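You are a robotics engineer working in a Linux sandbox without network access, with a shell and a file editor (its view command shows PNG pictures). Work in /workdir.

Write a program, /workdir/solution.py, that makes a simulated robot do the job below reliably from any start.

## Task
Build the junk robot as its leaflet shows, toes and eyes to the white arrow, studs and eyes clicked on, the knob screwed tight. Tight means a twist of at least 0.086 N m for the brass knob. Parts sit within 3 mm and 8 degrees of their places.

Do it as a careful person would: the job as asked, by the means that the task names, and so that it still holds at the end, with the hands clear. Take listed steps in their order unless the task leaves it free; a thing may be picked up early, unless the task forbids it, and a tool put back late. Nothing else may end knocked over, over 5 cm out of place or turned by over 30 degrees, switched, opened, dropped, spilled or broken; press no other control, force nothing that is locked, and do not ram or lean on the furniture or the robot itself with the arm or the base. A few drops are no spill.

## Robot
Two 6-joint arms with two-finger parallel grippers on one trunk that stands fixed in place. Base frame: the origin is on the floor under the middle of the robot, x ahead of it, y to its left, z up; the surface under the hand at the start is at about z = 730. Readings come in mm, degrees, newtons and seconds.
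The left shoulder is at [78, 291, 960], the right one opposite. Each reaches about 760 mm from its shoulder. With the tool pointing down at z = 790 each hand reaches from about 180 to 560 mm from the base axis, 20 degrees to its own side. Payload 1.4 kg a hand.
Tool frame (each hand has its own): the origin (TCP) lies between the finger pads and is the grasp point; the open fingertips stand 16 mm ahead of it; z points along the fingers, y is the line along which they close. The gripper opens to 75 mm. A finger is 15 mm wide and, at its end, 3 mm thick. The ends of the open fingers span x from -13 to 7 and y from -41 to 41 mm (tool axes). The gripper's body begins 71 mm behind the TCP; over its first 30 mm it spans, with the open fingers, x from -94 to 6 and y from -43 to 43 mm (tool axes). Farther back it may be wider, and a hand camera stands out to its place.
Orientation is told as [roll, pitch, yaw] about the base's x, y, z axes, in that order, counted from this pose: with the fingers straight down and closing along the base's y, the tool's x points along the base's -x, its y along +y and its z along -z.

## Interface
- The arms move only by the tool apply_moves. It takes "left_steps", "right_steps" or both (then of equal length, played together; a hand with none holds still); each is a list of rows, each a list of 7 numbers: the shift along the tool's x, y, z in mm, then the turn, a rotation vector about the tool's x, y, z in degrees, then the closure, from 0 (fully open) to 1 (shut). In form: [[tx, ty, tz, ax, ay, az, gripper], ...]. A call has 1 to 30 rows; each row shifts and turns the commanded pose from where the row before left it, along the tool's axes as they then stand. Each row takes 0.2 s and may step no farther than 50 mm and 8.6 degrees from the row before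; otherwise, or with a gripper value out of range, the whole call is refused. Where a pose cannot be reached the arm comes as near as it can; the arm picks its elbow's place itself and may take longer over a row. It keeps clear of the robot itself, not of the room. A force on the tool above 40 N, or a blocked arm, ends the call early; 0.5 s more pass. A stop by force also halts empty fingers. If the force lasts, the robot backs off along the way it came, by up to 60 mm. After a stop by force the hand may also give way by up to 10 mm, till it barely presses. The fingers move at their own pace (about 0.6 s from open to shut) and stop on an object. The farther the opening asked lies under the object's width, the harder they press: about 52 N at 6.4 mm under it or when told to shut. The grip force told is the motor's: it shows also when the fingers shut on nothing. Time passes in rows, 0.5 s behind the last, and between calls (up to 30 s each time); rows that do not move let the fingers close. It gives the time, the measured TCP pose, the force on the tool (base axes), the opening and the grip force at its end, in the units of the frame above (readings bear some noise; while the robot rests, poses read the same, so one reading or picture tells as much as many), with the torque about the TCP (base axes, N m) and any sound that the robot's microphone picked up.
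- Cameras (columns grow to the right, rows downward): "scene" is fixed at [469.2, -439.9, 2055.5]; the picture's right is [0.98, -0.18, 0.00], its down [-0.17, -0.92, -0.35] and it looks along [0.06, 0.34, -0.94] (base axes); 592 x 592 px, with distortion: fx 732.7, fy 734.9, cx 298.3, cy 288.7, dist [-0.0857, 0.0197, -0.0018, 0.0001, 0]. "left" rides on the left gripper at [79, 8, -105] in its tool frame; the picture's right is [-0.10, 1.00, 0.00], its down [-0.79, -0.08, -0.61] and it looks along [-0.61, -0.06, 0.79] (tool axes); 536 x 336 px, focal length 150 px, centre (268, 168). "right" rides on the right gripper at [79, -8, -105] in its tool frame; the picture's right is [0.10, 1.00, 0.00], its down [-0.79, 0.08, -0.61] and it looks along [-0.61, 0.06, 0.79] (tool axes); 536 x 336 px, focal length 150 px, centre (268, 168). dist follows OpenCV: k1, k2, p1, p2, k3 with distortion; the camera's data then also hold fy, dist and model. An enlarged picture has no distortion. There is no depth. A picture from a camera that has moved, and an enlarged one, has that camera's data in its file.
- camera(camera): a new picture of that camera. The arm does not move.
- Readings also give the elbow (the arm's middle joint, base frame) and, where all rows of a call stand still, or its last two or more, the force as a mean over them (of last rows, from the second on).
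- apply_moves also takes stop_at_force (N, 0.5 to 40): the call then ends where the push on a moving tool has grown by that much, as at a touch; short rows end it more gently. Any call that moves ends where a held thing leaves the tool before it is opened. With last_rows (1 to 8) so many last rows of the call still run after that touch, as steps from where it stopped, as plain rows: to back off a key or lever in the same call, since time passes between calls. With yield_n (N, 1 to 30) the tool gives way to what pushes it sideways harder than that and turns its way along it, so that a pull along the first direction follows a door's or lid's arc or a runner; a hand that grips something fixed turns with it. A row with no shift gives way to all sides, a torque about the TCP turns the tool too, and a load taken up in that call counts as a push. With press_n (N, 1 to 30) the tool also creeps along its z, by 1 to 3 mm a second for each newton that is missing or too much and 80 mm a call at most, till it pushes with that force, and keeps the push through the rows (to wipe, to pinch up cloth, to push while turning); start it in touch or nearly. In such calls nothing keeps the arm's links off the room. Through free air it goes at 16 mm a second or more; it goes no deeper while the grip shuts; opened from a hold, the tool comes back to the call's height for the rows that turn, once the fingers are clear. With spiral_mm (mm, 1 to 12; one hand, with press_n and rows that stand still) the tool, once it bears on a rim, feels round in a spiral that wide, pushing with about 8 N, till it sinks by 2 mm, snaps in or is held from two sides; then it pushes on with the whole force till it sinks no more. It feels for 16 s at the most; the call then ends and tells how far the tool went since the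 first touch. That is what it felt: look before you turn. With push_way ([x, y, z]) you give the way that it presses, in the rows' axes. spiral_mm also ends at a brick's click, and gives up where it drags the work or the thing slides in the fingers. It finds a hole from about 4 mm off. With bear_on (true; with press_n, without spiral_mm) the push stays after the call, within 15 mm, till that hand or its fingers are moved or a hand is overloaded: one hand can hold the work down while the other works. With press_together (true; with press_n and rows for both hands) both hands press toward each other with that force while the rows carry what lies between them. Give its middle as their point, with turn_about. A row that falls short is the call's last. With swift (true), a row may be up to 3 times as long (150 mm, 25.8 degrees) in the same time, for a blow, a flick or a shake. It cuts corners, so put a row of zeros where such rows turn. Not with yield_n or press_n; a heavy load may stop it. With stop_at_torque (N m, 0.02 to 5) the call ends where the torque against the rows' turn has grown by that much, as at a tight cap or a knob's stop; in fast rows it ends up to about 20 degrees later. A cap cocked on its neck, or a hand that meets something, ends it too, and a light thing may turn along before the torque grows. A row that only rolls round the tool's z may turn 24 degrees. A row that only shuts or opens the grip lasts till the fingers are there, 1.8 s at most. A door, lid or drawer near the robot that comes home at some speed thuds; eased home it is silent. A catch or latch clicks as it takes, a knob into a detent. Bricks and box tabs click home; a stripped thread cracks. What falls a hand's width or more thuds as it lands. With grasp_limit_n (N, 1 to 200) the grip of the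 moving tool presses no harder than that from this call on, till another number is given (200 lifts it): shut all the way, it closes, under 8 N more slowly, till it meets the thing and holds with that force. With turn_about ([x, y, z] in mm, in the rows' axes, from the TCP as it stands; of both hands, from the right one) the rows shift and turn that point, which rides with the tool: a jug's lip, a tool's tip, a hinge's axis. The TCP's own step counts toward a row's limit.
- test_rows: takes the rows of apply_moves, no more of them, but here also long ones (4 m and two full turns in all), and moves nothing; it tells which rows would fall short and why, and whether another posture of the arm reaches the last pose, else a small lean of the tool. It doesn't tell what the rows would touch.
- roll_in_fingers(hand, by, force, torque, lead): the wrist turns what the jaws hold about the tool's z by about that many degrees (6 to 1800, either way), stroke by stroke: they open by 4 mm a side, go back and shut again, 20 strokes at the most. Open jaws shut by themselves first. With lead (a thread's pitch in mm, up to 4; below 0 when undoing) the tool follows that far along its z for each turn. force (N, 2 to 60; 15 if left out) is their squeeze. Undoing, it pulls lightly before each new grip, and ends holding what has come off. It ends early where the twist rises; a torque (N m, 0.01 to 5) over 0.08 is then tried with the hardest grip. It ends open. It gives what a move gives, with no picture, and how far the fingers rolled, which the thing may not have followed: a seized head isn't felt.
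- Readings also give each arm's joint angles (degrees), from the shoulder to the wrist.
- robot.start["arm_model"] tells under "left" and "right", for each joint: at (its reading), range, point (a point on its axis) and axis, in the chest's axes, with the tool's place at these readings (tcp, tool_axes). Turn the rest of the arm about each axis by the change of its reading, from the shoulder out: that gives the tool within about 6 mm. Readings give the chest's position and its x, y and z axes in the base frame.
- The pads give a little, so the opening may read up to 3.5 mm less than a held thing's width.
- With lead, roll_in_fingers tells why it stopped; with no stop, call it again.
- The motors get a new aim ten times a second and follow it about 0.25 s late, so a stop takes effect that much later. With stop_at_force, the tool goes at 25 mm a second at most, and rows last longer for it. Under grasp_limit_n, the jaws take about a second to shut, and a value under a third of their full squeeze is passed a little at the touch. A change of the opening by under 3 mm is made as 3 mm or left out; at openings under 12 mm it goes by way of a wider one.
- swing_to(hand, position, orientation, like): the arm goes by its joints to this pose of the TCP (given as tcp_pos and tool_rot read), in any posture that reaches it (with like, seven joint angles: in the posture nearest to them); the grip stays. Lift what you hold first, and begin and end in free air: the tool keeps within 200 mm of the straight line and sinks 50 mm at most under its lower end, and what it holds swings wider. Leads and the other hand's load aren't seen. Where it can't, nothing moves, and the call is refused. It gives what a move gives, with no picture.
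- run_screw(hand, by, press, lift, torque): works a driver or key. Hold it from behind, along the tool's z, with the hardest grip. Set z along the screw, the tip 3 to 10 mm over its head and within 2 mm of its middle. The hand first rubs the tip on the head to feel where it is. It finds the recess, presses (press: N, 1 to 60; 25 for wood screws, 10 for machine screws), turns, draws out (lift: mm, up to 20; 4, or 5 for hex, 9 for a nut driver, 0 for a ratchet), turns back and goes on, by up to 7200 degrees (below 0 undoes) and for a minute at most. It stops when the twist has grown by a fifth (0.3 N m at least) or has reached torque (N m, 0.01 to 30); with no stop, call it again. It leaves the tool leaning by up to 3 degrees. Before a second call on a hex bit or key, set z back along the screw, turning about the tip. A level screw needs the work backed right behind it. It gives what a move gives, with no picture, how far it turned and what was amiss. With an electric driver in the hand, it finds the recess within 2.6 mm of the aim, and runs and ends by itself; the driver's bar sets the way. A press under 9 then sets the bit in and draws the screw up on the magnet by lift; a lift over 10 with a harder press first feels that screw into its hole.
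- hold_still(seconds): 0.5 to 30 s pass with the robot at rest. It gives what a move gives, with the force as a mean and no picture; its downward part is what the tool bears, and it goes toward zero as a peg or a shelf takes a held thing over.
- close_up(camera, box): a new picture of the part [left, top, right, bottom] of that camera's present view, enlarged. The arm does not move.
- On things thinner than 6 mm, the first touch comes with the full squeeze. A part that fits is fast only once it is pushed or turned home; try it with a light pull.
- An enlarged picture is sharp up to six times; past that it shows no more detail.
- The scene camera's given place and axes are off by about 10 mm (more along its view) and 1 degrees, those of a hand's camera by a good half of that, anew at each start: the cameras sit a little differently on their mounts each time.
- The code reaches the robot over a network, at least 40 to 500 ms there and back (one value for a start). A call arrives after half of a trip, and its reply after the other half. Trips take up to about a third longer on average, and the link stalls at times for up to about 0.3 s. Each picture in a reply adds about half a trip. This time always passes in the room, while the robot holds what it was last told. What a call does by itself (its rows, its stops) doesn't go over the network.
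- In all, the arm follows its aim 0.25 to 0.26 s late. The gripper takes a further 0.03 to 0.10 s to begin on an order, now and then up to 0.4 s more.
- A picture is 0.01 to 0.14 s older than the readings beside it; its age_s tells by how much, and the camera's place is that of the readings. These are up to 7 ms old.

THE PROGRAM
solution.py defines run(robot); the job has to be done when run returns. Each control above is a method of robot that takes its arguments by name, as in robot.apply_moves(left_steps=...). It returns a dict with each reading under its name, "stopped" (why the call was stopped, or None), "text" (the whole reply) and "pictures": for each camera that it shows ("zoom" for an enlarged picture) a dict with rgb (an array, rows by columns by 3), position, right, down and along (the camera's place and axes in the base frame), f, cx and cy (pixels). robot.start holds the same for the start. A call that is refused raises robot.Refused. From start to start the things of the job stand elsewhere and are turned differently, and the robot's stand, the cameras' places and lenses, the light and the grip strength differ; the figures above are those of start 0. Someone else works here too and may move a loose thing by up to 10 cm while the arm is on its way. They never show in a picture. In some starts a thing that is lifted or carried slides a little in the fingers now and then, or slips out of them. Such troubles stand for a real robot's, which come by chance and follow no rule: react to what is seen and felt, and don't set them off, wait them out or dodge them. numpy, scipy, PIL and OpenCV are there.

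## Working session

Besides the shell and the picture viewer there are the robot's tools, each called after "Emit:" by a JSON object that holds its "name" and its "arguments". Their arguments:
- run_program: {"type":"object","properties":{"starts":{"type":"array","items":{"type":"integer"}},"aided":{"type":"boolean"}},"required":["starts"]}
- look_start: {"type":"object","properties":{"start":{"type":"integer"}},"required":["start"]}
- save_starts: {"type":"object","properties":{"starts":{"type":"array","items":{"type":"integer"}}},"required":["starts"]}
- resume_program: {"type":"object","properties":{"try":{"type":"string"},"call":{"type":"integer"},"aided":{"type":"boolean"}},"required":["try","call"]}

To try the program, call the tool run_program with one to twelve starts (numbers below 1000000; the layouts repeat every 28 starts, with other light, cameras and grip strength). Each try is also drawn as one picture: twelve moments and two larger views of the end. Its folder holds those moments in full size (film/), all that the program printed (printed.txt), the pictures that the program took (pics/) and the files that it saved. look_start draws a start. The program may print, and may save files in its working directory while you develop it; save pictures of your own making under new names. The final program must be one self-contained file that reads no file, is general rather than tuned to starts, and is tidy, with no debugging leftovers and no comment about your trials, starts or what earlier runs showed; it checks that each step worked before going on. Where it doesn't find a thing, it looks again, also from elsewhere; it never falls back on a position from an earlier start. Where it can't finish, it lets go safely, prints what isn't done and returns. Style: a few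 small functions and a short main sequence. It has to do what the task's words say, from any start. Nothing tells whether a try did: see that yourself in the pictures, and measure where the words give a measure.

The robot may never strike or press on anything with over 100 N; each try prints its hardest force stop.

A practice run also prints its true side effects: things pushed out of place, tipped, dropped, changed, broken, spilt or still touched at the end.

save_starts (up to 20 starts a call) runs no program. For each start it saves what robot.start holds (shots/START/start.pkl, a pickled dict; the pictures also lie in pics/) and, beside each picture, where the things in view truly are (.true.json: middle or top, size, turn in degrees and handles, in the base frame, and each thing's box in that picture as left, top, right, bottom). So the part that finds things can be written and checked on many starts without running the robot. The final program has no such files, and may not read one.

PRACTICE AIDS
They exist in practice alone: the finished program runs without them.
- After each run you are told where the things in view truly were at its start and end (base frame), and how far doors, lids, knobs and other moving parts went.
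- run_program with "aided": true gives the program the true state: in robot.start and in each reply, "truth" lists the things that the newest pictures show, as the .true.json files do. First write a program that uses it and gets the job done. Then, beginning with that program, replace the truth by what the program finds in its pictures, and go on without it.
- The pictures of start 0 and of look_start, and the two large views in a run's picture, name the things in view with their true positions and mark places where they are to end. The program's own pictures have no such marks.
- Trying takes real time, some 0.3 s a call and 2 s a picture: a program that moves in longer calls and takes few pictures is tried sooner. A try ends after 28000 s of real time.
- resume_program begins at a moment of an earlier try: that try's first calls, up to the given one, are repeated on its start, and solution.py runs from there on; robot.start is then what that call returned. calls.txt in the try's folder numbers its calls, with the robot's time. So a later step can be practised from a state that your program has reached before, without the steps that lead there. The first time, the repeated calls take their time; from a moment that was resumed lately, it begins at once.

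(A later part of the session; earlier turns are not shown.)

```bash
cd /workdir/dev; cat src/9b_skill.py src/9c_seat.py src/9d_job.py
```

```text
# ---------------------------------------------------------------- handling parts

def locate_hand(cell, arm, point):
    """Correct an arm's pose on the board and the things that its camera sees around a point."""
    view, marks = arm.camera.view(point, 130), [cell.board] + cell.resting()
    fit([view], marks, {arm.camera: spread(1.2, 0.3)}, cell.screens(), (8, 4, 3))
    arm.believe_camera()
    snap("hand", cell, [view], marks)
    notice_changes(cell, view)


def look_at(cell, point, radius, part=None, earlier=()):
    """A picture of a place by the hand that sees it best, from another side than an earlier one. Its camera is a copy."""
    across = point - earlier[0].camera.T[:3, 3] if earlier else part.T[:3, 2] if part and part.carrier else None
    screens = cell.resting(part) + [cell.board]
    choices = [(*viewpoint(cell, arm, point, across, screens + other.bodies(), other.whole()), arm)
               for arm, other in (cell.arms, cell.arms[::-1])]
    _, q, arm = max(choices, key=lambda c: c[0])
    if q is None:
        raise Trouble("a part lies where no hand can look at it")
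    travel(cell, arm, q)
    locate_hand(cell, arm, point)
    view = arm.camera.view(point, radius)
    view.camera = copy(view.camera)
    return view


def identify(cell, views, guess):
    """The score and the posed kind of part that best explain what two pictures show where a guess lies."""
    def refined(body):
        second = copy(views[1])
        second.camera = copy(second.camera)
        for doubt, reaches in ((1, (30, 10, 5)), (0.5, (8, 4, 3))):
            free = {body: doubt * spread(2, 120 / body.shape.radius), second.camera: doubt * spread(0.7, 0.1)}
            score = fit([views[0], second], [body], free, screens, reaches)[0]
        return score * (0.6 + 0.4 * colour_match([views[0], second], body, screens)), body

    screens = cell.resting() + [cell.board]
    alike = [k for k in dict.fromkeys(p.shape for p in cell.parts if not p.carrier) if 0.6 < k.radius / guess.shape.radius < 1.6]
    rivals = [body for _, body in proposals(cell, views[0], alike, screens) if overlap(body, guess)]
    trials = [refined(body) for body in rivals + [copy(guess)]]
    for attempt in range(50):
        trials.sort(key=lambda t: -t[0])
        if trials[0][0] > 0.7 - 0.006 * attempt:
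            break
        body = copy(trials[RANDOM.integers(min(3, len(trials)))][1])
        flip = [0 * X, X, Y, Z][attempt % 4] * np.pi
        body.T = body.T @ about(body.shape.centre, flip) @ about(body.shape.centre, RANDOM.normal(0, 0.25, 3))
        trials.append(refined(body))
    log("  tried", attempt, [(b.shape.name[-4:], round(float(s), 2), int(angle(b.T[:3, 2], Z) / DEG)) for s, b in trials[:12:2]])
    return max(trials, key=lambda t: t[0])


def examine(cell, part):
    """Look at a part from two sides to settle how it lies, and whether it is what it was taken for."""
    guess, views = Body(part.shape, part.T), []
    for _ in range(2):
        part.T = guess.T
        views.append(look_at(cell, guess.centre, 1.3 * part.shape.radius + 14, part, views))
    part.T = None
    score, body = identify(cell, views, guess)
    log("examined", part.shape.name, score, body.centre, body.centre - guess.centre)
    snap("exam", cell, views, [body])
    if score < 0.36 or body.shape is not part.shape:
        cell.phantoms.append(guess)
    if score >= 0.36:
        part = min((p for p in [part, *cell.parts] if p.shape is body.shape and not p.carrier), key=lambda p: (p.T is not None, p.sure))
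        part.T, part.sure = levelled(cell, body), True


def levelled(cell, body):
    """A body's pose, laid flat on the ground if it is nearly so."""
    up = body.T[:3, 2] * np.sign(body.T[2, 2])
    T = about(body.centre, np.cross(up, Z)) @ body.T
    points = apply(T, body.shape.corners)
    drop = (ground(cell, points) - points[:, 2]).max()
    return shift(Z * drop) @ T if angle(up, Z) < 3.5 * DEG and abs(drop) < 4 else body.T


def look_round(cell, wanted):
    """Bring what is known of the loose parts up to date, searching with the hands while a wanted kind is missing."""
    for arm in cell.arms:
        park(cell, arm)
    view, cell.phantoms = survey(cell), []
    notice_changes(cell, view)
    spots = [[x, y, 0] for y in (-110, 70, -200) for x in (-240, -80, 80, 240)]
    for spot in apply(cell.board.T, spots + RANDOM.uniform(-30, 30, (12, 3)) * [1, 1, 0]):
        for _ in range(4):
            recognise(cell, view)
            for part in cell.loose():
                if part.T is not None and not part.sure:
                    examine(cell, part)
        if not any(p.T is None and p.shape in wanted for p in cell.parts):
            return
        view = look_at(cell, spot, 110)


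def measure(cell, arm, part, doubt):
    """Correct a resting part's pose, and the hand's own, on the hand's picture of it."""
    if part.T is None:
        raise Trouble(f"the {part.shape.name} has been moved")
    before, turn, bodies = part.T, doubt * min(50 / part.shape.radius, 2), [part]
    free = {part: flat(doubt, turn) if abs(part.T[2, 2]) > 0.9999 else spread(doubt, turn), arm.camera: spread(0.5, 0.15)}
    if part.carrier:
        free = {part: spread_in(part.T, [0.1, 0.1, 0.7], [0.1, 0.1, 0.01 if part.shape.plain else turn]),
                arm.camera: spread(1.2, 0.3)}
    if part.rides(cell.stand):
        bodies += cell.built(part)
    view = arm.camera.view(part.centre + 40 * Z * (part is cell.stand), part.shape.radius + 10 + 15 * (len(bodies) > 1))
    score = fit([view], bodies, free, cell.screens(), (int(doubt * min(14, 500 / part.shape.radius)) + 4, 6, 3))[0]
    arm.believe_camera()
    log("  sees", score, colour_match([view], part, cell.screens()), twist(before, part.T) / spread(1, 1))
    snap("see", cell, [view], bodies)
    if score < 0.33:
        part.T, part.sure = before, False
        raise Trouble(f"the {part.shape.name} does not lie as expected")


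def reach_for(cell, grip, part):
    """Bring the open fingers round a part."""
    arm = grip.arm
    spare = next((s for s in (24, 18) if room(cell, grip, part.T, None, s + 4) > 1), 12)
    arm.opening = arm.gap = min(grip.width + spare, 75)
    travel(cell, arm, arm.solve(shift(Z * 25) @ part.T @ grip.local))
    locate_hand(cell, arm, part.centre)
    for height, doubt in ((7, 2.0), (0, 0.7)):
        measure(cell, arm, part, doubt)
        arm.go(shift(Z * height) @ part.T @ grip.local, 10, free=height > 0)
    arm.trim(part.T @ grip.local, [Z * 12], Z, 1.2, 0.9)


def pick(cell, grip, part):
    """Take hold of a part."""
    arm = grip.arm
    reach_for(cell, grip, part)
    arm.grip(0, grasp_limit_n=FIRM)
    log("  gap", arm.gap, grip.width, arm.force)
    if abs(arm.gap - grip.width) > 4.5:
        raise Trouble(f"the {part.shape.name} is not between the fingers")
    arm.held = part
    part.attach(arm.camera)
    part.T = shift(-arm.T[:3, 1] * (arm.hold @ grip.local)[1, 3]) @ part.T


def check_hold(cell, arm):
    """Measure how the part sits in the fingers."""
    part, before, trials = arm.held, arm.hold, []
    view, start = arm.camera.view(part.centre, part.shape.radius + 10), part.T
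    for doubt in (1, 2, 2, 3, 3):
        part.T = start
        score = fit([view], [part], {part: slipping(arm, doubt)}, cell.screens(), (20 * doubt, 8 * doubt, 6, 3))[0]
        trials.append((score, part.T))
        if score > 0.5:
            break
    score, part.T = max(trials, key=lambda t: t[0])
    log("  hold", len(trials), score, twist(before, arm.hold) / spread(1, 1))
    snap("hold", cell, [view], [part])
    if score < 0.25:
        part.T = start
        raise Trouble(f"the {part.shape.name} has slipped")


def slipping(arm, doubt):
    """The spread of a held part's pose: between the pads it slides and swings more easily than across them."""
    return spread_in(arm.T, [1.5, 0.7, 1.5], np.array([2, 3, 2]) * min(1, 40 / arm.held.shape.radius)) * doubt ** 2


def lift(cell, grip, part):
    log("take", part.shape.name, grip.arm.side, "lean", angle(grip.local[:3, 2], -Z) / DEG * np.sign(-grip.local[2, 0]), part.centre)
    pick(cell, grip, part)
    grip.arm.go(shift(Z * 25) @ grip.arm.T, 12)
    check_hold(cell, grip.arm)
    grip.local = inv(grip.arm.hold)


def let_go(cell, arm, carrier=None):
    """Open the fingers as far as there is room."""
    part, gap = arm.held, arm.gap
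    part.attach(carrier)
    arm.held = None
    arm.grip(next((gap + s for s in (18, 12) if clearance(fingers(arm.T, gap + s + 3), cell.resting(part)) > 0), gap + 8))


def withdraw(cell, arm):
    """Draw a hand back into the open."""
    way = escape(arm, arm.q, cell.fixed + cell.resting() + cell.other(arm).whole())[1:]
    if way:
        arm.glide(way, 10)


def lay_down(cell, arm, T):
    part = arm.held
    travel(cell, arm, arm.solve(shift(Z * 18) @ T @ inv(arm.hold)))
    locate_hand(cell, arm, part.centre)
    check_hold(cell, arm)
    arm.go(shift(-Z) @ T @ inv(arm.hold), 7, free=False)
    log("  laid", twist(T, part.T) / spread(1, 1), arm.force)
    let_go(cell, arm)
    part.T, part.regrips = shift((part.centre - apply(T, part.shape.centre)) * [1, 1, 0]) @ T, part.regrips + 1
    withdraw(cell, arm)
    measure(cell, arm, part, 2.0)


def drag(cell, part, arm, start, end):
    """Draw a part along under a fingertip, then look where it has got to."""
    log("drag", part.shape.name, arm.side, start[:3, 3], end[:3, 3], arm.solve(start) / DEG)
    arm.opening = arm.gap = 1.0
    travel(cell, arm, arm.solve(shift(Z * 22) @ start))
    locate_hand(cell, arm, part.centre)
    before = part.T
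    measure(cell, arm, part, 2.0)
    moved = shift(apply(part.T @ inv(before), start[:3, 3]) - start[:3, 3])
    arm.go(shift(Z * 7) @ moved @ start, 8)
    arm.trim(shift(Z * 7) @ moved @ start, [Z * 16], Z, 1.5, 6)
    arm.go(shift(Z * -14) @ moved @ start, 8, free=False)
    log("  down", twist(moved @ start, arm.T)[:3], arm.force)
    snap("drag", cell, [arm.camera.view(part.centre, 80)], [part])
    arm.glide([arm.solve(shift(step - Z * 14) @ moved @ start) for step in np.linspace(0, twist(start, end)[:3], 6)], 8, False)
    log("  drawn", twist(moved @ end, arm.T)[:3], arm.force)
    snap("drag", cell, [arm.camera.view(part.centre, 80)], [part])
    arm.go(shift(Z * 45) @ arm.T, 12)
    part.T = None
    look_round(cell, [part.shape])


def turn_stand(cell, turn):
    """Slide the stand round on the spot."""
    stand, goal = cell.stand, heading(cell.stand.T[:, 0]) + turn
    for _ in range(6):
        wanted = wrap(goal - heading(stand.T[:, 0]))
        if abs(wanted) < 7 * DEG:
            return
        grip, turn = turning_grip(cell, stand, wanted)
        log("turn stand", grip.arm.side, turn / DEG, wanted / DEG)
        pick(cell, grip, stand)
        arm, start = grip.arm, stand.T
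        arm.circle(start[:3, 3], turn, 12)
        let_go(cell, arm)
        stand.T = pose(rot(Z * heading(stand.T[:, 0])), [*stand.T[:2, 3], start[2, 3]])
        measure(cell, arm, stand, 2.5)
        withdraw(cell, arm)
    raise Trouble("the stand does not turn")
# ---------------------------------------------------------------- putting parts on

def look_at_work(cell, arm, seat):
    """Measure, with both hands' cameras, where the held part's hole is from the tip of the peg."""
    part, watcher = arm.held, cell.other(arm)
    views = [a.camera.view(part.T[:3, 3], 55 if part.shape is TIN else 34) for a in (arm, watcher)]
    bodies = [part, seat.host] + cell.built(seat.host)
    if fit(views[:1], [part], {part: slipping(arm, 0.4)}, cell.screens(), (12, 5, 3))[0] < 0.3:
        check_hold(cell, arm)
    swivel = {cell.head: flat(0.01, 8)} if seat.host is cell.head else {}
    fit(views, bodies, {arm.camera: spread(0.8, 0.25)} | swivel, cell.screens(), (35, 12, 6) if swivel else (20, 6))
    free = {part: spread(0.5, 0.4 if part.shape is TIN else 1), arm.camera: spread(0.5, 0.1), watcher.camera: spread(0.8, 0.1)}
    if seat.host.carrier:
        free[seat.host] = spread([0.3, 0.3, 0.2], [0.4, 0.4, 1])
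    scores = fit(views, bodies, free, cell.screens(), (10, 5, 3, 3))
    arm.believe_camera()
    log("  work", scores[:2], apply(inv(seat.at(seat.peg)), part.T[:3, 3]), np.cross(seat.at()[:3, 2], part.T[:3, 2]) / DEG, arm.force)
    snap("work", cell, views, bodies)
    return apply(inv(seat.at(seat.peg)), part.T[:3, 3])


def squared(part, seat, out):
    """The pose on the seat's axis that is nearest to how the part is turned now."""
    T = seat.at(out)
    return T @ pose(rot(Z * heading((inv(T) @ part.T)[:, 0]))) if part.shape.swing else T


def bring(cell, grip, seat):
    """Carry the held part to just off the tip of its peg. Returns how far out it is to be let go."""
    arm, part = grip.arm, grip.arm.held
    cost, turn, release = mountings(cell, grip, part, seat)
    log("  mounting", cost, release)
    if turn is None:
        raise Trouble(f"the {part.shape.name} cannot be seated as it is held")
    postures = [arm.solve(seat.at(out) @ turn @ grip.local) for out in (seat.peg + 12, release)]
    if turn[2, 2] < 0:
        part.T = part.T @ about(part.shape.centre, Y * np.pi)
    tip = seat.at(seat.peg)[:3, 3]
    watch(cell, cell.other(arm), arm, postures, tip)
    travel(cell, arm, postures[0])
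    check_hold(cell, arm)
    for a in cell.arms:
        locate_hand(cell, a, tip)
    return release


def line_up(cell, arm, seat):
    """Trim the wrist until a stroke of one joint takes the held part onto the peg: that stroke for a mm, and its length."""
    part = arm.held
    holes = [-19 * X, 19 * X] if part.shape is TIN else [0 * X]
    for n in range(7):
        at, before, axis = look_at_work(cell, arm, seat), arm.q, seat.at()[:3, 2]
        stroke, way = arm.stroke(arm.q, arm.hold[:3, 3], -axis)
        if n < 3 and (norm(at[:2]) > 9 or at[2] > 20 or angle(axis, part.T[:3, 2]) > 2.5 * DEG):
            arm.go(shift(-13 * way) @ squared(part, seat, seat.peg) @ inv(arm.hold), 8)
            continue
        goal = arm.solve(squared(part, seat, seat.peg - 0.5) @ inv(arm.hold)) - stroke * max(at[2], 6)
        arm.trim(arm.tool(goal), apply(arm.hold, holes), way, 0.35 + 0.2 * (n > 0), 4)
        if arm.q is before:
            break
    return stroke, apply(inv(seat.at(seat.peg)), part.T[:3, 3])[2]


def thread(cell, arm, seat):
    """Start the held part onto its peg."""
    for attempt in range(4):
        stroke, length = line_up(cell, arm, seat)
        for length in (length + 8, 8):
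            arm.glide([arm.q + stroke * length], 4, False)
            at = look_at_work(cell, arm, seat)
            if norm(at[:2]) > 1.2 + abs(at[2]) / 5:
                break
            if at[2] < (-1.5 if seat.kind is not KNOB else 0.3):
                return
        arm.glide([arm.q - stroke * (12 - at[2])], 6, False)
    raise Trouble(f"the {seat.kind.name} does not go onto its peg")


def slide(cell, arm, seat, release):
    """Move the held part along its peg until it is about so far out."""
    out = release + (1 if seat.level else 5)
    for beyond in (4, 8, 12):
        if apply(inv(seat.at()), arm.held.T[:3, 3])[2] > out:
            arm.go(squared(arm.held, seat, out - beyond) @ inv(arm.hold), 6, free=False)
            look_at_work(cell, arm, seat)
    if seat.kind in (SHOE, HEAD):
        arm.trim(seat.at() @ inv(arm.hold), apply(arm.hold, [20 * X, -20 * X]), Z, 0.8, 100)


def clicked(reply):
    return any(sound in str(reply.get("heard")) for sound in ("snap", "click"))


def drive_home(cell, arm, seat, release):
    """Work the held part down its peg as its kind needs it, and leave it there."""
    try:
        if seat.kind is STUD:
            any(clicked(arm.push(-Z * force, arm.hold[:3, 3])) for force in (24, 34))
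        elif seat.kind is KNOB:
            for wanted in (70 * DEG, -150 * DEG):
                arm.circle(arm.held.T[:3, 3], free_turn(cell, Grip(arm, inv(arm.hold), arm.gap), arm.held, wanted), 20, 6)
                look_at_work(cell, arm, seat)
        else:
            slide(cell, arm, seat, release + 1.5 * (seat.kind is EYEBALL))
    finally:
        let_go(cell, arm, seat.host)
    withdraw(cell, arm)


def pinch(cell, seat):
    """Click an eye home by squeezing it and the head between the fingers."""
    head, middle = cell.head, apply(seat.local, -12 * Z)
    grips = [Grip(arm, tool_on(middle, bearing, lean), 49) for arm in cell.arms for bearing in (90, 270) for lean in range(-90, 91, 5)]
    costs = [strain(grip.arm.solve(shift(Z * 25) @ head.T @ grip.local)) for grip in grips]
    costs = [cost + (crowding(cell, grip, head.T, head) if cost < np.inf else 0) for cost, grip in zip(costs, grips)]
    if min(costs) == np.inf:
        raise Trouble("no hand can pinch the eye")
    grip = grips[np.argmin(costs)]
    reach_for(cell, grip, head)
    grip.arm.grip(0, grasp_limit_n=FIRM)
    log("  pinch", grip.arm.side, min(costs), grip.arm.gap)
    grip.arm.grip(66)
    withdraw(cell, grip.arm)


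def screw(cell, seat):
    """Run the knob down stroke by stroke, and on until the light grip slips on it."""
    knob, tight = seat.part, 0
    grip, turn = turning_grip(cell, knob, -130 * DEG)
    arm = grip.arm
    reach_for(cell, grip, knob)
    for _ in range(60):
        arm.grip(0, grasp_limit_n=LIGHT)
        arm.circle(knob.T[:3, 3], turn, 25, 4)
        arm.grip(grip.width + 16)
        arm.glide([arm.solve(knob.T @ pose(rot(Z * t)) @ grip.local) for t in np.linspace(turn, 0, 9)[1:]])
        measure(cell, arm, knob, 1.0)
        tight += (inv(seat.at()) @ knob.T)[2, 3] < 0.4
        if tight == 3:
            break
        arm.trim(knob.T @ grip.local, [Z * 12], Z, 1.5, 2)
    withdraw(cell, arm)


def put_on(cell, grip, seat):
    release = bring(cell, grip, seat)
    thread(cell, grip.arm, seat)
    seat.part = grip.arm.held
    drive_home(cell, grip.arm, seat, release)


def misfit(cell, seat):
    """Look at the part on a seat: how far out along the peg it is, and by how much it is turned."""
    part, trials = seat.part, []
    built = cell.built(part)
    for outs in ([0], np.arange(0, seat.peg + 2, 4)):
        middle, views = apply(seat.at(np.mean(outs)), part.shape.centre), []
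        for _ in range(2):
            views.append(look_at(cell, middle, part.shape.radius + 18 + max(outs) / 2, part, views))
            fit(views[-1:], built, {views[-1].camera: spread(0.6, 0.15)}, [part], (10, 5, 3))
        for out in outs:
            body = Body(part.shape, squared(part, seat, out) if part.shape.plain else seat.at(out))
            free = {body: spread_in(body.T, [0.3, 0.3, 1.5], [1, 1, 5])} | {view.camera: spread(0.2, 0.03) for view in views}
            score = fit(views, [body] + built, free, reaches=(18, 6, 3))[0]
            trials.append((score * np.sqrt(colour_match(views, body, built)), body.T))
        score, part.T = max(trials, key=lambda t: t[0])
        off = inv(seat.at()) @ part.T
        log("  seat", score, off[:3, 3], rotvec(off[:3, :3]) / DEG)
        snap("seat", cell, views, [part] + built)
        if score > 0.33:
            return off[2, 3], 0 if part.shape.plain else heading(off[:, 0])
    part.carrier = part.local = seat.part = None
    raise Trouble(f"the {seat.kind.name} is not on its peg")


def adjust(cell, seat):
    """Take hold of a part on its peg again and move it home."""
    grips = free_grips(cell, seat.part, 6)
    if not grips:
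        raise Trouble(f"the {seat.kind.name} cannot be reached on its peg")
    grip = min(grips, key=lambda g: g[0])[1]
    pick(cell, grip, seat.part)
    drive_home(cell, grip.arm, seat, 0)


def fetch(cell, seat):
    """Get a part for a seat into a hand, so held that it can be put on."""
    for _ in range(8):
        part, grip, place = next_move(cell, seat)
        if grip is None:
            drag(cell, part, *best_drag(cell, part))
            continue
        lift(cell, grip, part)
        if place is None:
            return grip
        lay_down(cell, grip.arm, place)
    raise Trouble(f"no way to take the {seat.kind.name}")


def mount(cell, seat):
    """Bring a part onto a seat and see to it that it is home."""
    if not seat.part:
        if seat.kind in (COG, LIMB):
            turn_stand(cell, best_turn(cell, seat))
        put_on(cell, fetch(cell, seat), seat)
    for _ in range(4):
        out, turn = misfit(cell, seat)
        if out < (0.7 if seat.kind in (STUD, EYEBALL, KNOB) else 1.6) and abs(turn) < 4.5 * DEG:
            return
        {EYEBALL: pinch, KNOB: screw}.get(seat.kind, adjust)(cell, seat)
    raise Trouble(f"the {seat.kind.name} is not home")


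def recover(cell, kind):
    """After a mishap: free the hands and see where everything is."""
    for arm in cell.arms:
        if arm.opening == 0:
            arm.grip(0)
            if arm.held and arm.gap < 2:
                arm.held.carrier = arm.held.local = arm.held = None
            elif arm.held is cell.stand:
                let_go(cell, arm)
            elif arm.held:
                lay_down(cell, arm, way_aside(cell, arm.held, [(0, Grip(arm, inv(arm.hold), arm.gap))])[1])
            else:
                arm.grip(arm.gap + 14)
    look_round(cell, [kind])


def persist(cell, kind, step, *arguments):
    """Try a step until it has worked."""
    for attempt in range(7):
        try:
            if attempt:
                recover(cell, kind)
            return step(cell, *arguments)
        except Trouble as trouble:
            print(f"{kind.name}: {trouble}")
    raise Trouble(f"gave up on the {kind.name}")
def leaflet(cell):
    """The seats, in the leaflet's order."""
    stand, tin, head, front = cell.stand, cell.tin, cell.head, rot(X * np.pi / 2)
    return [*[Seat(kind, stand, (x, 0, z), 98.2 - z) for kind, z in ((SHOE, 16), (REEL, 28), (CHINA, 60)) for x in (-19, 19)],
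            Seat(TIN, stand, (0, 0, 74), 24.2),
            *[Seat(STUD, tin, (x, 0, 70), 7) for x in (-29, 29)],
            Seat(COG, tin, (0, -22, 42), 15, front),
            *[Seat(LIMB, tin, (37 * s, 0, 49), 20, rot(Z * s * np.pi / 2) @ front) for s in (-1, 1)],
            Seat(COLLAR, tin, (0, 0, 70), 94.4), Seat(HEAD, tin, (0, 0, 82), 82.4),
            *[Seat(EYEBALL, head, (x, -18, 23), 7, front) for x in (12.5, -12.5)],
            *[Seat(kind, tin, (0, 0, z), 164.4 - z) for kind, z in ((DOME, 118), (BLUE, 140), (KNOB, 154))]]
def snap(*a):
    pass
def get_ready(robot):
    cell = Cell(robot)
    find_board(cell)
    for arm in cell.arms:
        arm.resync()
        measure_mount(arm)
        park(cell, arm)
    align_scene(cell)
    for arm in cell.arms:
        calibrate(cell, arm)
        park(cell, arm)
    look_round(cell, [part.shape for part in cell.parts])
    return cell
```

```bash
cd /workdir/dev; cat lab.py exp1.py t_plan.py smoke.py ed.py build.sh
```

```text
"""dev harness: call counting, checkpoints, overlays"""
from dv import *
import traceback,io
cv2.setNumThreads(1)
SHAPES={id(v):k for k,v in vars(main).items() if isinstance(v,Shape)}
class Bot:
    def __init__(s,robot): s._r=robot;s.n=0;s.start=robot.start;s.Refused=robot.Refused;s.clock=0;s.last=None
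    def __getattr__(s,name):
        def f(**k):
            s.n+=1
            try: r=getattr(s._r,name)(**k)
            except s.Refused: print('REFUSED',name,{a:np.round(b,2).tolist() if 'steps' in a else b for a,b in k.items()});raise
            s.clock=r.get('clock',s.clock);s.last=r
            for l in r['text'].split('\n'):
                if any(w in l.lower() for w in('sound','heard','click','thud','crack','short','meet')): print(f'#{s.n} SOUND',l[:200])
            return r
        return f
BOT=None
class Pk(pickle.Pickler):
    def persistent_id(s,o): return 'bot' if isinstance(o,Bot) else SHAPES.get(id(o)) if isinstance(o,Shape) else None
class Un(pickle.Unpickler):
    def persistent_load(s,k): return BOT if k=='bot' else getattr(main,k)
def ckpt(*o):
    Pk(open(f'ck{BOT.n}.pkl','wb')).dump((BOT.n,o));print(f'== ckpt {BOT.n} clock {BOT.clock:.0f} cpu {time.process_time():.0f} real {time.time()-T0:.0f}',flush=True)
def load(path):
    n,o=Un(open(path,'rb')).load()
    if BOT: BOT.n=n
    return o
def begin(robot):
    global BOT,T0;BOT=Bot(robot);T0=time.time();os.makedirs('ov',exist_ok=True);os.makedirs('st',exist_ok=True);return BOT
def _snap(tag,cell,views,bodies):
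    Image.fromarray(np.hstack([label(draw(v,bodies,cell.screens())[:336],f'{BOT.n} {tag}') for v in views])).save(f'ov/{BOT.n:04}_{tag}.jpg',quality=88)
def _log(*a): print(f'#{BOT.n if BOT else 0}',*[np.round(x,2) if isinstance(x,(float,np.floating,np.ndarray)) else x for x in a],flush=True)
main.snap=snap=_snap;main.log=log=_log
def pack(v): return dict(rgb=v.rgb,f=v.f,cx=v.middle[0]+.5,cy=v.middle[1]+.5,T=v.camera.T.copy(),cam=v.camera.name,gain=v.camera.gain.copy())

_play,_glide=Arm.play,Arm.glide
def _rec(x): pickle.dump(x,open('moves.pkl','ab'))
def play(s,commands,**o):
    q,t=s.q,s.told;r=_play(s,commands,**o)
    _rec(dict(n=BOT.n,side=s.side,q0=q,told=t,cmd=np.array(commands),q1=s.q,f=s.force,m=r[s.side+'_moment'],held=s.held and s.held.shape.name,o=o,by=sys._getframe(1).f_code.co_name,goal=getattr(s,'_goal',None),lead=s.lead.copy(),stopped=r['stopped']));s._goal=None
    return r
def glide(s,way,*a,**o):
    s._goal=(way[-1],a,o);return _glide(s,way,*a,**o)
Arm.play,Arm.glide=play,glide
def resume(robot,path):
    global CELL;begin(robot);cell,seats=load('/workdir/runs/'+path);CELL=cell
    return cell,seats

_zoom=Camera.zoom;CELL=None
_init=Cell.__init__
def init(s,r):
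    global CELL;_init(s,r);CELL=s
Cell.__init__=init
class Pk2(Pk):
    def persistent_id(s,o): return 'Z' if isinstance(o,np.ndarray) and o.size>50000 else Pk.persistent_id(s,o)
def zoom(s,*a):
    v=_zoom(s,*a)
    if CELL and os.path.isdir('st'):
        Pk2(open(f'st/{BOT.n}.pkl','wb')).dump((CELL,s.name,v.f,v.middle,cv2.imencode('.png',v.rgb)[1].tobytes()))
    return v
Camera.zoom=zoom
def state(run,*ns,frozen=False):
    """cell as it was at the last of these pictures, and the views"""
    o=[Un(open(f'/workdir/runs/{run}/st/{n}.pkl','rb')).load() for n in ns];cell=o[-1][0]
    cam=lambda c,name:next(x for x in [c.scene]+[a.camera for a in c.arms] if x.name==name)
    return cell,[View(dict(rgb=cv2.imdecode(np.frombuffer(png,np.uint8),1),f=f,cx=m[0]+.5,cy=m[1]+.5),cam(c if frozen else cell,name)) for c,name,f,m,png in o]
from lab import *
def screw(cell, seat):
    knob=seat.part;ckpt(cell,SEATS)
    grip, turn = turning_grip(cell, knob, -130 * DEG);arm = grip.arm;log('arc',arm.side,turn/DEG)
    reach_for(cell, grip, knob);tight=0;keep=main.log;main.log=lambda *a:0
    for n in range(50):
        F=[8,8,8,8,12,18,26,36,52][tight]
        r0=arm.grip(0, grasp_limit_n=F);g=arm.gap
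        r=arm.circle(knob.T[:3, 3], turn, 25, 4);f=arm.force
        arm.grip(grip.width + 16)
        if n<2:
            b=arm.bias;T=arm.T;measure(cell,arm,knob,2.0);log('end',twist(T,arm.T)/spread(1,1));arm.bias=b;arm.refresh()
        arm.glide([arm.solve(knob.T @ pose(rot(Z * t)) @ grip.local) for t in np.linspace(turn, 0, 9)[1:]])
        T=arm.T;measure(cell, arm, knob, 1.0);out=(inv(seat.at()) @ knob.T)[2, 3]
        log('stroke',n,F,r0[arm.side+'_grasp_force'],g,'out',out,r[arm.side+'_moment'][2],f,twist(T,arm.T)[:3])
        tight += out < 0.4
        if tight==1: ckpt(cell,SEATS)
        if tight == 9: break
        arm.trim(knob.T @ grip.local, [Z * 12], Z, 1.5, 2)
    withdraw(cell, arm);misfit(cell,seat);1/0
def go(cell,seats,which):
    global SEATS;SEATS=seats;main.screw=screw;d=main.drag;N=[]
    def drag(*a):
        N.append(1)
        if len(N)>2: raise Trouble('enough drags')
        d(*a)
    main.drag=drag
    for n in which:
      for k in range(2):
        try: mount(cell,seats[n]);break
        except (Trouble,TypeError) as t: print('TROUBLE',t);recover(cell,seats[n].kind)
      ckpt(cell,seats)
from lab import *
class Fake:
    def __init__(s,k): s.start=pickle.load(open(f'../shots/{k}/start.pkl','rb'))
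LOG=[];main.log=lambda *a:LOG.append(a)
def world(k):
  cell=Cell(Fake(k));find_board(cell)
  for t in json.load(open(glob.glob(f'../shots/{k}/**/*scene*.true.json',recursive=True)[0]))['things']:
    p=next(p for p in cell.parts if p.T is None and p.shape.name==t['name'].replace(' cotton',''));R=rot(Z*t['yaw']*DEG);c=np.array(t['centre'])
    if p.shape is not HEAD:
        l=apply(inv(cell.board.T),c);n=(abs(l[:2])-[250,165]).argmax();R=rot(np.cross(Z,cell.board.T[:3,n]*np.sign(l[n]))*t['tilt']*DEG)@R
    p.T=pose(R,c-R@p.shape.centre);settle(cell,p,c+Z*1000)
  for p in cell.parts:
    while p.T is None:
        T=cell.board.T@shift(RANDOM.uniform([-235,-150,0],[235,150,0]))
        if clearance([Body(p.shape,T)],cell.resting())>14: p.T=T
  for p in cell.parts: p.sure=True
  return cell
if __name__=='__main__':
 for k in eval(sys.argv[1]):
  cell=world(k);st=cell.stand;t0=time.process_time();print('start',k,end=': ')
  def turn(w):
    while abs(w)>.05:
        g,t=turning_grip(cell,st,w);st.T=st.T@pose(rot(Z*t));w-=t;print(f'<{g.arm.side[0]}{t/DEG:.0f}>',end='')
  for s in leaflet(cell):
    print(s.kind.name.split()[-1],end='')
    try:
      if s.level: turn(best_turn(cell,s))
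      for n in range(5):
        part,g,T=next_move(cell,s)
        if g is None:
            d=best_drag(cell,part)
            if not d: raise Trouble('no drag')
            part.T=d[2]@inv(d[1])@part.T;settle(cell,part,part.centre+Z*1000);print(f'({d[0].side[0]}{norm(d[2][:3,3]-d[1][:3,3]):.0f})',end='');continue
        print(f'[{g.arm.side[0]}{angle(g.local[:3,2],-Z)/DEG*np.sign(-g.local[2,0]):.0f}',end=']' if T is not None else f' {LOG[-1][1]:.1f}]')
        if T is None: break
        part.T=T;part.regrips+=1
      else: print('FAIL',end='')
    except Trouble as e: print('FAIL',e,end='');part=next(p for p in cell.parts if p.shape is s.kind and not p.carrier)
    part.T=s.at();part.attach(s.host);print(end=' ',flush=True)
  print('cpu %.0f'%(time.process_time()-t0))
"""kinematic fake robot that shows the believed world: catches python errors"""
from t_plan import *
import lab
RGB={n:tuple(float(x) for x in np.clip(np.exp(np.array([c[0],0,c[1]])-(c[0]+c[1])/3+np.clip((c[3]+c[4])/2,-1.5,1))*140-12,0,255)) for n,c in COLOURS.items()}
class Sim:
    Refused=KeyError
    def __init__(s,k):
        s.cell=world(k);s.start=Fake(k).start;s.q={a.side:a.q for a in s.cell.arms};s.c=dict(s.q);s.gap=dict(left=75,right=75);s.last={}
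    def reply(s,**k):
        r=dict(stopped=None,text='',clock=0,**k)
        for a in s.cell.arms:
            T=frames(s.q[a.side])[-1];r.update({a.side+'_tcp_pos':T[:3,3]+a.shoulder,a.side+'_tool_rot':Rotation.from_matrix(T[:3,:3]@DOWN).as_euler('xyz',degrees=True),a.side+'_finger_gap':s.gap[a.side],a.side+'_contact_force':[0,0,0],a.side+'_moment':[0,0,0],a.side+'_grasp_force':0})
        return r
    def swing_to(s,hand,**k): s.c[hand]=s.q[hand];return s.reply()
    def hold_still(s,**k): return s.reply()
    def apply_moves(s,**k):
        for a in s.cell.arms:
            for r in k.get(a.side+'_steps',[]):
                r=np.array(r);assert norm(r[:3])<50 and norm(r[3:6])<8.6 and 0<=r[6]<=1,r
                c=s.c[a.side]=joints(frames(s.c[a.side])[-1]@pose(rot(r[3:6]*DEG),r[:3]));s.q[a.side]=np.clip(s.q[a.side],c-FRICTION,c+FRICTION);g=75*(1-r[6])
                if g<s.gap[a.side] and not a.held:
                    P=np.vstack([apply(inv(a.tool(s.q[a.side]))@p.T,p.shape.skin[:,:3]) for p in s.cell.resting()]);P=P[(abs(P[:,1])<s.gap[a.side]/2)&(P[:,2]<16)&(P[:,2]>-20)&(abs(P[:,0])<7)]
                    g=max(g,np.ptp(P[:,1]) if len(P) else 0)
                if not a.held or g>s.gap[a.side]: s.gap[a.side]=g
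        return s.reply()
    def close_up(s,camera,box):
        cam={'scene':s.cell.scene,'left':s.cell.arms[0].camera,'right':s.cell.arms[1].camera}[camera];z=cam.size[0]/(box[2]-box[0]);d=cam.data
        p=dict(rgb=np.full((*cam.size[::-1],3),(80,110,90),np.uint8),f=d['f']*z,cx=(d['cx']-box[0])*z,cy=(d['cy']-box[1])*z);v=View(p,cam)
        s.last.update({q:q.T for q in s.cell.parts if q.T is not None})
        paint(v,[s.cell.board],p['rgb'],RGB);paint(v,[b for b in s.cell.screens() if b is not s.cell.board]+[Body(q.shape,shift([-30,-20,0])@s.last[q]) for q in s.cell.parts if q.T is None],p['rgb'],RGB|{'any':(170,110,70)})
        return s.reply(pictures={'zoom':p})
_fit=main.fit
def fit(views,bodies,free,*a,**k):
    L=[b.local for b in free];r=_fit(views,bodies,free,*a,**k)
    if sys._getframe(1).f_code.co_name in('proposals','examine'): return r
    for b,l in zip(free,L): b.local=l
    return np.maximum(r,.9)
main.fit=fit
_cm=main.colour_match
main.colour_match=lambda *a:_cm(*a) if sys._getframe(1).f_code.co_name in('credit','examine') else max(_cm(*a),.5)
def fake(k):
    s=Sim(k);os.makedirs('/workdir/tmp/smoke',exist_ok=True);os.chdir('/workdir/tmp/smoke');bot=begin(s);main.snap=lambda*a:0;lab._rec=lambda x:0;main.log=lab._log
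    for o in [s.cell.scene,*s.cell.arms,*[a.camera for a in s.cell.arms]]: o.robot=bot
    for a in s.cell.arms: park(s.cell,a)
    return s.cell
if __name__=='__main__':
    cell=fake(int(sys.argv[1]));seats=leaflet(cell);a,b=map(int,sys.argv[2:4])
    for s in seats[:a]: s.part=p=cell.loose(s.kind)[0];p.T=s.at();p.attach(s.host)
    cell.parts[5].sure=False;look_round(cell,[SHOE])
    for s in seats[a:b]: mount(cell,s)
    adjust(cell,s)
    print('smoke ok')
import glob,re
def rep(old,new,count=1):
    hits=[f for f in sorted(glob.glob('/workdir/dev/src/*.py')) if old in open(f).read()]
    assert len(hits)==1,(old,hits)
    s=open(hits[0]).read();assert count==0 or s.count(old)==count,(old,s.count(old));open(hits[0],'w').write(s.replace(old,new))
def func(name,new,cls=False):
    """replace a top-level def/class (or a method) by new text"""
    ind='    ' if cls else ''
    pat=re.compile(r'^'+ind+r'(def|class) '+name+r'\b.*?(?=^(?:'+(r'    \S|' if cls else '')+r'\S)|\Z)',re.S|re.M)
    hits=[f for f in sorted(glob.glob('/workdir/dev/src/*.py')) if pat.search(open(f).read())]
    assert len(hits)==1,(name,hits)
    s=open(hits[0]).read();assert len(pat.findall(s))==1,name
    open(hits[0],'w').write(pat.sub(lambda m:(new.strip('\n')+('\n\n' if cls else '\n\n\n')) if new else '',s))
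#!/bin/bash
cd /workdir/dev; python3 - <<'P'
import glob
open('main.py','w').write('\n\n\n'.join(open(f).read().strip('\n') for f in sorted(glob.glob('src/*.py')))+'\n')
P
python3 lint.py main.py | grep -v " in top"
```

View /workdir/start0/pics/000_scene.png

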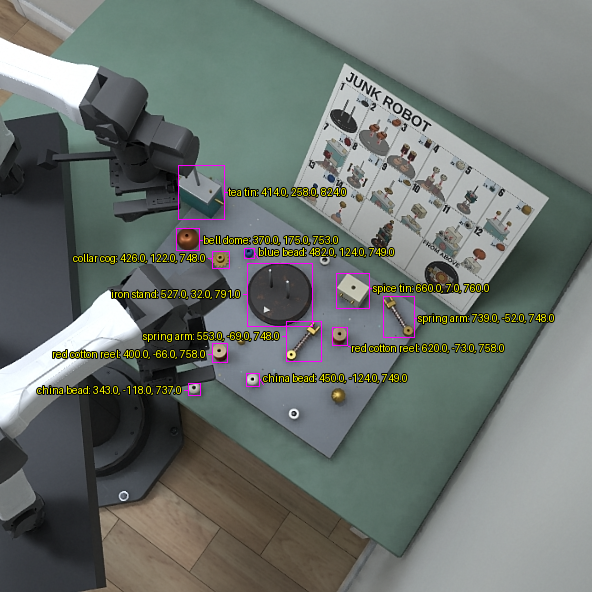

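```bash
cd /workdir; ls runs | tail -30; ls runs/026_start0; cat runs/026_start0/printed.txt | cut -c1-170 | head -220; du -sh runs; df -h /workdir | tail -1
```

```text
009_start4
010_start0
010_start4
011_start0
012_start0
013_start0
014_start0
016_start0
016_start1
016_start4
017_start0
017_start1
017_start4
018_start0
019_start0
019_start1
019_start4
019_start5
019_start9
020_start9
021_start9
022_start0
022_start1
022_start4
022_start5
022_start9
023_start9
024_start0
025_start0
026_start0
calls.txt
ck1121.pkl
ck555.pkl
ck599.pkl
ck794.pkl
ck850.pkl
ck900.pkl
ck953.pkl
film
film.png
moves.pkl
ov
pics
printed.txt
solution.py
st
#512   plan 0.43
#512 take collar cog left lean 37.5 [419.35 122.64 748.1 ]
#516   sees 0.54 0.71 [-0.49  0.09  0.    0.   -0.    0.21]
#518   sees 0.53 0.67 [-0.04 -0.04  0.    0.    0.    0.08]
#519   trim 0 [-0.14 -0.11  0.47]
#520   gap 14.6 16 [-0.2  0.1  0.8]
#522   hold 1 0.54 [ 0.15  0.01 -0.45  0.16  0.13  0.08]
#522   mounting 0.17 0.0
#527   hold 1 0.54 [-0.09 -0.02  0.21  0.1  -0.09  0.22]
#531   work [0.51 0.56] [ 1.26 -0.19 14.83] [-0.99 -0.81  0.  ] [-3.8  1.  -2.3]
#534   trim 3 [ 0.15  0.08 -0.5 ]
#536   work [0.49 0.55] [ 0.28 -1.55 13.9 ] [-1.07 -0.3   0.  ] [ 1.5 -0.9  0.8]
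#538   trim 2 [ 0.07  0.49 -0.13]
#540   work [0.51 0.56] [-1.21 -0.45 13.85] [-0.76 -0.49  0.  ] [-2.2  1.3 -2.4]
#540   trim 0 [ 0.49 -0.15 -0.47]
#543   work [0.55 0.61] [ 0.33 -0.09 -7.57] [0.95 1.5  0.  ] [-1.8  1.3 -1.4]
#546   work [0.5  0.61] [  0.19   0.09 -91.39] [ 0.02 -0.07  0.  ] [-0.2 -1.   0.2]
#555   seat 0.45 [0.24 0.23 0.07] [ 0.01 -0.06 29.37]
== ckpt 555 clock 874 cpu 4 real 79
#555   plan 1.01
#555 take spice tin right lean 52.5 [651.79   2.69 760.1 ]
#559   sees 0.7 0.85 [ 0.58  0.39 -0.   -0.   -0.   -0.03]
#561   sees 0.73 0.85 [-0.12  0.07  0.    0.    0.   -0.07]
#563   trim 1 [-0.4  -0.35 -0.57]
#564   gap 49.4 50 [-1.  -0.4 -1.1]
#566   hold 1 0.73 [ 0.21 -0.02 -0.32  0.19 -0.09  0.06]
#566   mounting 0.32 0.0
#571   hold 1 0.72 [-0.19  0.04 -0.01 -0.15 -0.22 -0.22]
#575   work [0.71 0.56] [ 0.48 -2.17  4.13] [-0.71  0.54  0.  ] [-2.4 -1.5 -2.9]
#579   trim 4 [-0.31 -0.03 -0.78]
#581   work [0.71 0.54] [-1.58  0.18  5.97] [0.   0.39 0.  ] [ 0.8  0.  -0.5]
#582   trim 1 [ 0.1  -0.44 -0.36]
#584   work [0.7  0.56] [-0.39  0.07  5.9 ] [-0.23  0.31  0.  ] [ 0.6  0.  -0.4]
#584   trim 0 [-0.04 -0.46 -0.39]
#587   work [0.71 0.71] [ -0.1   -0.05 -11.01] [-1.05  1.69  0.01] [-2.8 -1.4 -1.6]
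#590   work [0.72 0.59] [  0.51   0.09 -80.95] [ 0.91  0.27 -0.01] [1.  1.5 0. ]
#590   trim 0 [-0.41  0.31 -1.15]
#599   seat 0.61 [ 0.35 -0.37  0.33] [ 0.36  0.07 -0.67]
== ckpt 599 clock 936 cpu 7 real 172
#599   plan 1.06
#599 take eye left lean 37.5 [616.76  80.59 747.45]
#603   sees 0.59 0.92 [-0.03  0.05  0.    0.   -0.   -0.3 ]
#605   sees 0.61 0.92 [-0.04  0.37 -0.    0.    0.    0.01]
#609   trim 3 [-0.34  0.54  0.66]
#610   gap 17.6 19 [ 1.1 -0.6  0.1]
#612   hold 5 0.4 [-1.43 -0.02  0.64 -0.03 -1.1   0.36]
#612   mounting 0.45 0.0
#618   hold 1 0.64 [-0.21 -0.03  0.46  0.12  0.65  0.17]
#622   work [0.47 0.69] [ 0.57 -1.51 12.25] [ 0.36 -0.38  0.02] [ 0.9 -0.3 -0.3]
#625   trim 3 [0.98 1.32 0.27]
#627   work [0.56 0.69] [ 2.42  0.67 12.61] [ 0.43 -0.45  0.3 ] [ 0.4 -0.4 -0.3]
#630   trim 3 [ 0.48  0.84 -0.18]
#632   work [0.56 0.69] [ 2.83  0.18 12.96] [ 0.15 -0.15  0.33] [0.  0.7 0.6]
#632   trim 0 [ 0.66  0.51 -0.18]
#635   work [0.49 0.66] [-0.66  0.13 -4.69] [ 0.45 -0.47  5.15] [-1.5  0.5  0.7]
#643   seat 0.39 [-0.14 -0.36  2.14] [  0.29  -0.18 -27.63]
#648   sees 0.66 0.71 [ 0.03 -0.01  0.25  0.01 -0.01  0.35]
#650   sees 0.57 0.58 [ 0.03 -0.02  0.01  0.03 -0.01  0.05]
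#651   trim 0 [ 0.06 -0.07 -0.15]
#652 SOUND heard: snap
#652   pinch left 0.52 45.2
#659   seat 0.39 [-0.11  0.02  0.95] [  0.34  -0.04 -25.97]
#663   sees 0.63 0.72 [-0.06 -0.09  0.04  0.04 -0.04  0.73]
#665   sees 0.65 0.58 [ 0.07 -0.    0.07  0.    0.04  0.29]
#667   trim 1 [ 0.19 -0.04  0.69]
#668   pinch left 0.34 45.4
#676   seat 0.31 [-0.3   0.32  1.45] [  0.3   -1.4  -29.21]
#680   seat 0.31 [-0.3   0.32  1.45] [  0.3   -1.4  -29.21]
TROUBLE the eye is not on its peg
#704 found eye 0.36 [683.35 148.72 735.45] 0.0 False
#708   tried 49 [('eye', 0.39, 31), ('eye', 0.39, 154), ('eye', 0.38, 152), ('eye', 0.36, 155), ('eye', 0.35, 156), ('eye', 0.32, 156)]
#708 examined eye 0.39 [687.03 142.75 732.74] [ 3.68 -5.97 -2.71]
#708   plan 2.14
#708 take eye right lean 0.0 [ 500.52 -200.71  747.45]
#713   sees 0.67 0.87 [ 0.92  1.21 -0.    0.   -0.    0.05]
#715   sees 0.69 0.87 [ 0.12 -0.64 -0.    0.   -0.   -0.02]
#717   trim 1 [ 0.72 -0.22 -0.62]
#718   gap 17.6 19 [ 2.4  0.5 -1. ]
#720   hold 1 0.59 [-1.19  0.36  0.77 -0.48 -0.25 -0.16]
#723   hold 1 0.54 [-0.04  0.03  0.09 -0.06 -0.02 -0.11]
#724   laid [-0.47 -0.26 -1.87 -0.05  0.18  0.08] [-0.8 -0.1 -0.4]
#727   sees 0.64 0.88 [-1.37 -0.49 -0.    0.    0.   -0.18]
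#727   plan 0.96
#727 take eye left lean 22.5 [339.28 -24.35 747.45]
#733   sees 0.56 0.92 [ 0.03 -0.98 -0.   -0.    0.    0.98]
#735   sees 0.56 0.92 [-0.43 -0.32 -0.    0.   -0.    0.08]
#738   trim 2 [-0.1  -0.38  0.76]
#739   gap 17.8 19 [-1.   1.   0.6]
#741   hold 1 0.59 [-1.43 -0.2   1.64  0.18 -0.07  0.03]
#741   mounting 0.55 0.0
#746   hold 1 0.68 [-0.25 -0.07  0.3   0.16 -0.43 -0.17]
#750   work [0.5  0.14] [ 0.89 -4.7  11.08] [-0.8   0.84 -1.24] [ 0.8 -1.7 -1.3]
#756   trim 6 [ 0.39  0.47 -0.22]
#758   work [0.52 0.09] [ 1.06 -2.87  9.95] [-0.86  0.87 -2.28] [-0.4  2.3 -0.3]
#761   work [0.53 0.03] [ 0.09  1.9  12.2 ] [-0.1   0.09  1.27] [0.3 1.2 0.8]
#770 SOUND left hand out of reach, approached as far as the arm can: row 1 (row 1: the arm would meet the other arm; short by 4.0 mm and 1.0 degrees)
TROUBLE the left arm falls short
#776   hold 1 0.54 [-0.39 -0.06  0.56  0.19 -0.29 -0.1 ]
#777   laid [-1.1   1.07 -1.04  0.49  0.3  -0.22] [ 1.  -0.7  2.9]
#780   sees 0.59 0.9 [-0.28  1.09  0.    0.   -0.    0.58]
== ckpt 794 clock 1232 cpu 28 real 608
#794   plan 0.26
#794 take eye left lean 0.0 [287.97 100.79 747.45]
#798   sees 0.63 0.89 [-0.48 -0.34 -0.   -0.   -0.    1.31]
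#800   sees 0.62 0.88 [-0.24 -0.1  -0.    0.   -0.    0.38]
#802   trim 1 [ 0.5  -0.52  0.26]
#803   gap 17.8 19 [-0.7  0.1 -0.8]
#805   hold 1 0.61 [-0.83 -0.19  1.07 -0.14 -0.2   0.1 ]
#805   mounting 0.1 0.0
#809   hold 1 0.56 [-0.63 -0.17  1.01  0.63  0.4  -0.15]
#813   work [0.56 0.  ] [  1.17 -19.84   0.46] [ 0.    0.31 -0.37] [-0.1  0.2 -0.5]
#815 SOUND left hand out of reach, approached as far as the arm can: row 28 (row 28: the arm would meet the other arm; short by 6.0 mm and 1.0 degrees)
TROUBLE the left arm falls short
#822   hold 1 0.61 [ 0.58  0.12 -0.9  -0.26 -0.26  0.15]
#823   laid [ 3.22 -1.54  1.57 -0.43 -0.65  0.01] [ 0.5 -0.8 -0.6]
#826   sees 0.61 0.9 [ 0.37  1.02 -0.    0.    0.    0.27]
#839   plan 9.0
TROUBLE Value after * must be an iterable, not NoneType
== ckpt 850 clock 1312 cpu 34 real 696
#850   plan 0.71
#850 take bell dome left lean 37.5 [363.55 175.88 753.1 ]
#854   sees 0.64 0.83 [ 0.23 -0.09  0.    0.    0.    0.21]
#856   sees 0.61 0.82 [-0.37 -0.28 -0.   -0.   -0.    0.09]
#858   trim 1 [-0.12  0.78  0.03]
#859   gap 42.1 44 [ 2.  -0.1  0.4]
#861   hold 1 0.59 [-0.23 -0.18 -0.25 -0.15 -0.45 -0.05]
#861   mounting 0.19 0.0
#865   hold 1 0.64 [ 0.13  0.04 -0.11 -0.02  0.26  0.  ]
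#866 gone spring arm [729.7 -57.3 748.1]
#869   work [0.46 0.47] [ 1.39  0.99 14.43] [-0.13 -0.06  0.  ] [ 1.5 -0.4  1.1]
#881   trim 12 [-0.13  0.11 -1.17]
#883   work [0.46 0.49] [-0.76 -1.22 15.15] [-0.4   0.72  0.  ] [-2.7  1.2 -2.6]
#884   trim 1 [-0.26 -0.44 -0.82]
#886   work [0.47 0.48] [-0.89 -0.28 15.04] [-0.19  0.58  0.  ] [ 0.8 -0.5  0.3]
#886   trim 0 [ 0.04 -0.01 -0.48]
#889   work [0.64 0.56] [ 0.12 -0.02 -6.37] [0.93 2.38 0.01] [-2.5  1.5 -0.5]
#892   work [0.64 0.09] [  0.85   0.14 -46.36] [ 0.08 -0.07 -0.  ] [ 2.6 -1.5  1.9]
#900   seat 0.5 [-0.03  0.33  0.4 ] [ 0.48 -0.82 27.86]
== ckpt 900 clock 1386 cpu 37 real 798
#900   plan 0.61
#900 take blue bead left lean 37.5 [475.36 124.02 749.1 ]
#904   sees 0.67 0.91 [ 0.27  0.01 -0.   -0.   -0.    1.9 ]
#906   sees 0.61 0.81 [-0.37 -0.16 -0.   -0.   -0.    0.01]
#919   trim 12 [-0.16 -0.34  0.07]
#920   gap 17.6 19 [-0.9  0.2  0.3]
#922   hold 1 0.59 [ 0.17 -0.57 -0.34  0.3  -0.12  0.06]
#922   mounting 0.17 0.0
#926   hold 1 0.67 [-0.33  0.06  0.44  0.19  0.16  0.19]
#930   work [0.6  0.51] [ 1.3  -1.33  9.49] [ 0.5  -0.12 -0.  ] [ 0.6  0.  -0.6]
#936   trim 6 [-0.1   0.07  0.06]
#938   work [0.61 0.51] [-0.24 -0.18  8.99] [ 1.06 -0.24 -0.01] [1.1 0.  0.7]
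#938   trim 0 [-0.15  0.23 -0.49]
#941   work [0.67 0.62] [ 0.22 -0.19 -7.2 ] [ 1.91  1.64 -0.01] [-1.1  0.   0. ]
#944   work [0.42 0.38] [ -0.1    0.09 -23.83] [-0.04 -0.84 -0.  ] [ 1.9 -1.4  1.6]
#953   seat 0.46 [0.04 0.06 0.5 ] [-0.32 -0.87 58.98]
== ckpt 953 clock 1455 cpu 41 real 983
#953   plan 0.62
#953 take brass knob right lean 45.0 [ 585.59 -183.96  753.05]
#957   sees 0.45 0.91 [-1.65 -0.69  0.    0.   -0.   -0.44]
#959   sees 0.45 0.9 [ 0.31 -0.53 -0.    0.   -0.   -0.33]
#962   trim 2 [ 0.13 -0.67  0.09]
#963   gap 24.5 25.5 [ 0.8  0.4 -0.3]
#965   hold 5 0.49 [-0.41 -0.01 -0.27  0.13 -3.8   1.51]
#965   mounting 0.51 0.0
#969   hold 5 0.43 [-0.17  0.03  0.36 -0.55  0.03 -1.63]
#973   work [0.47 0.27] [-0.16  6.9  17.74] [-0.45 -0.82  0.  ] [-3.2 -2.  -1.8]
#987   trim failed [-1.59 -1.09 -6.98]
#989   work [0.47 0.29] [ 0.33 -1.8  20.56] [-1.73  2.55  0.02] [-2.8 -1.1 -0.7]
#992   work [0.47 0.27] [ 0.24 -2.29  7.82] [-0.65  1.78  0.  ] [-0.3 -1.4 -0.3]
#993   trim 1 [-0.36 -0.11 -1.34]
#995   work [0.47 0.29] [-0.36 -0.09  9.07] [-0.86  1.23  0.01] [-2.7 -1.6 -2. ]
#999   trim 4 [ 0.    0.37 -0.87]
#1001   work [0.46 0.2 ] [-0.03 -0.47  9.62] [-1.18  1.08  0.01] [-2.8 -2.9 -2.2]
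#1001   trim 0 [-0.18 -0.01 -0.56]
#1004   work [0.54 0.09] [-0.26 -0.14 -2.87] [-1.94  2.82  0.02] [-2.1 -1.5 -1. ]
#1007   work [0.54 0.12] [-0.28  0.06 -3.88] [-0.06  0.04  0.  ] [-0.3 -0.3  0.8]
#1010   work [0.49 0.07] [-0.47  0.13 -3.91] [ 0.27 -1.71 -0.01] [-3.8 -1.8 -1.3]
#1016   seat 0.12 [-0.23  0.03  1.77] [-0.29 -1.24 41.45]
#1020   seat 0.29 [-0.01 -0.45  6.42] [ 1.72 -0.95 45.7 ]
TROUBLE the brass knob is not on its peg
#1034 found spring arm 0.53 [729.83 -57.41 748.1 ] 0.0 True
TROUBLE no brass knob is in sight
== ckpt 1121 clock 1694 cpu 74 real 1282
Traceback (most recent call last):
  File "solution.py", line 7, in run
    exp1.go(cell,seats,range(12,20))
    ~~~~~~~^^^^^^^^^^^^^^^^^^^^^^^^^
  File "/workdir/dev/exp1.py", line 30, in go
    try: mount(cell,seats[n]);break
                    ~~~~~^^^
IndexError: list index out of range
2.0G	runs
/dev/vda        252G  3.5G   78G   5% /
```

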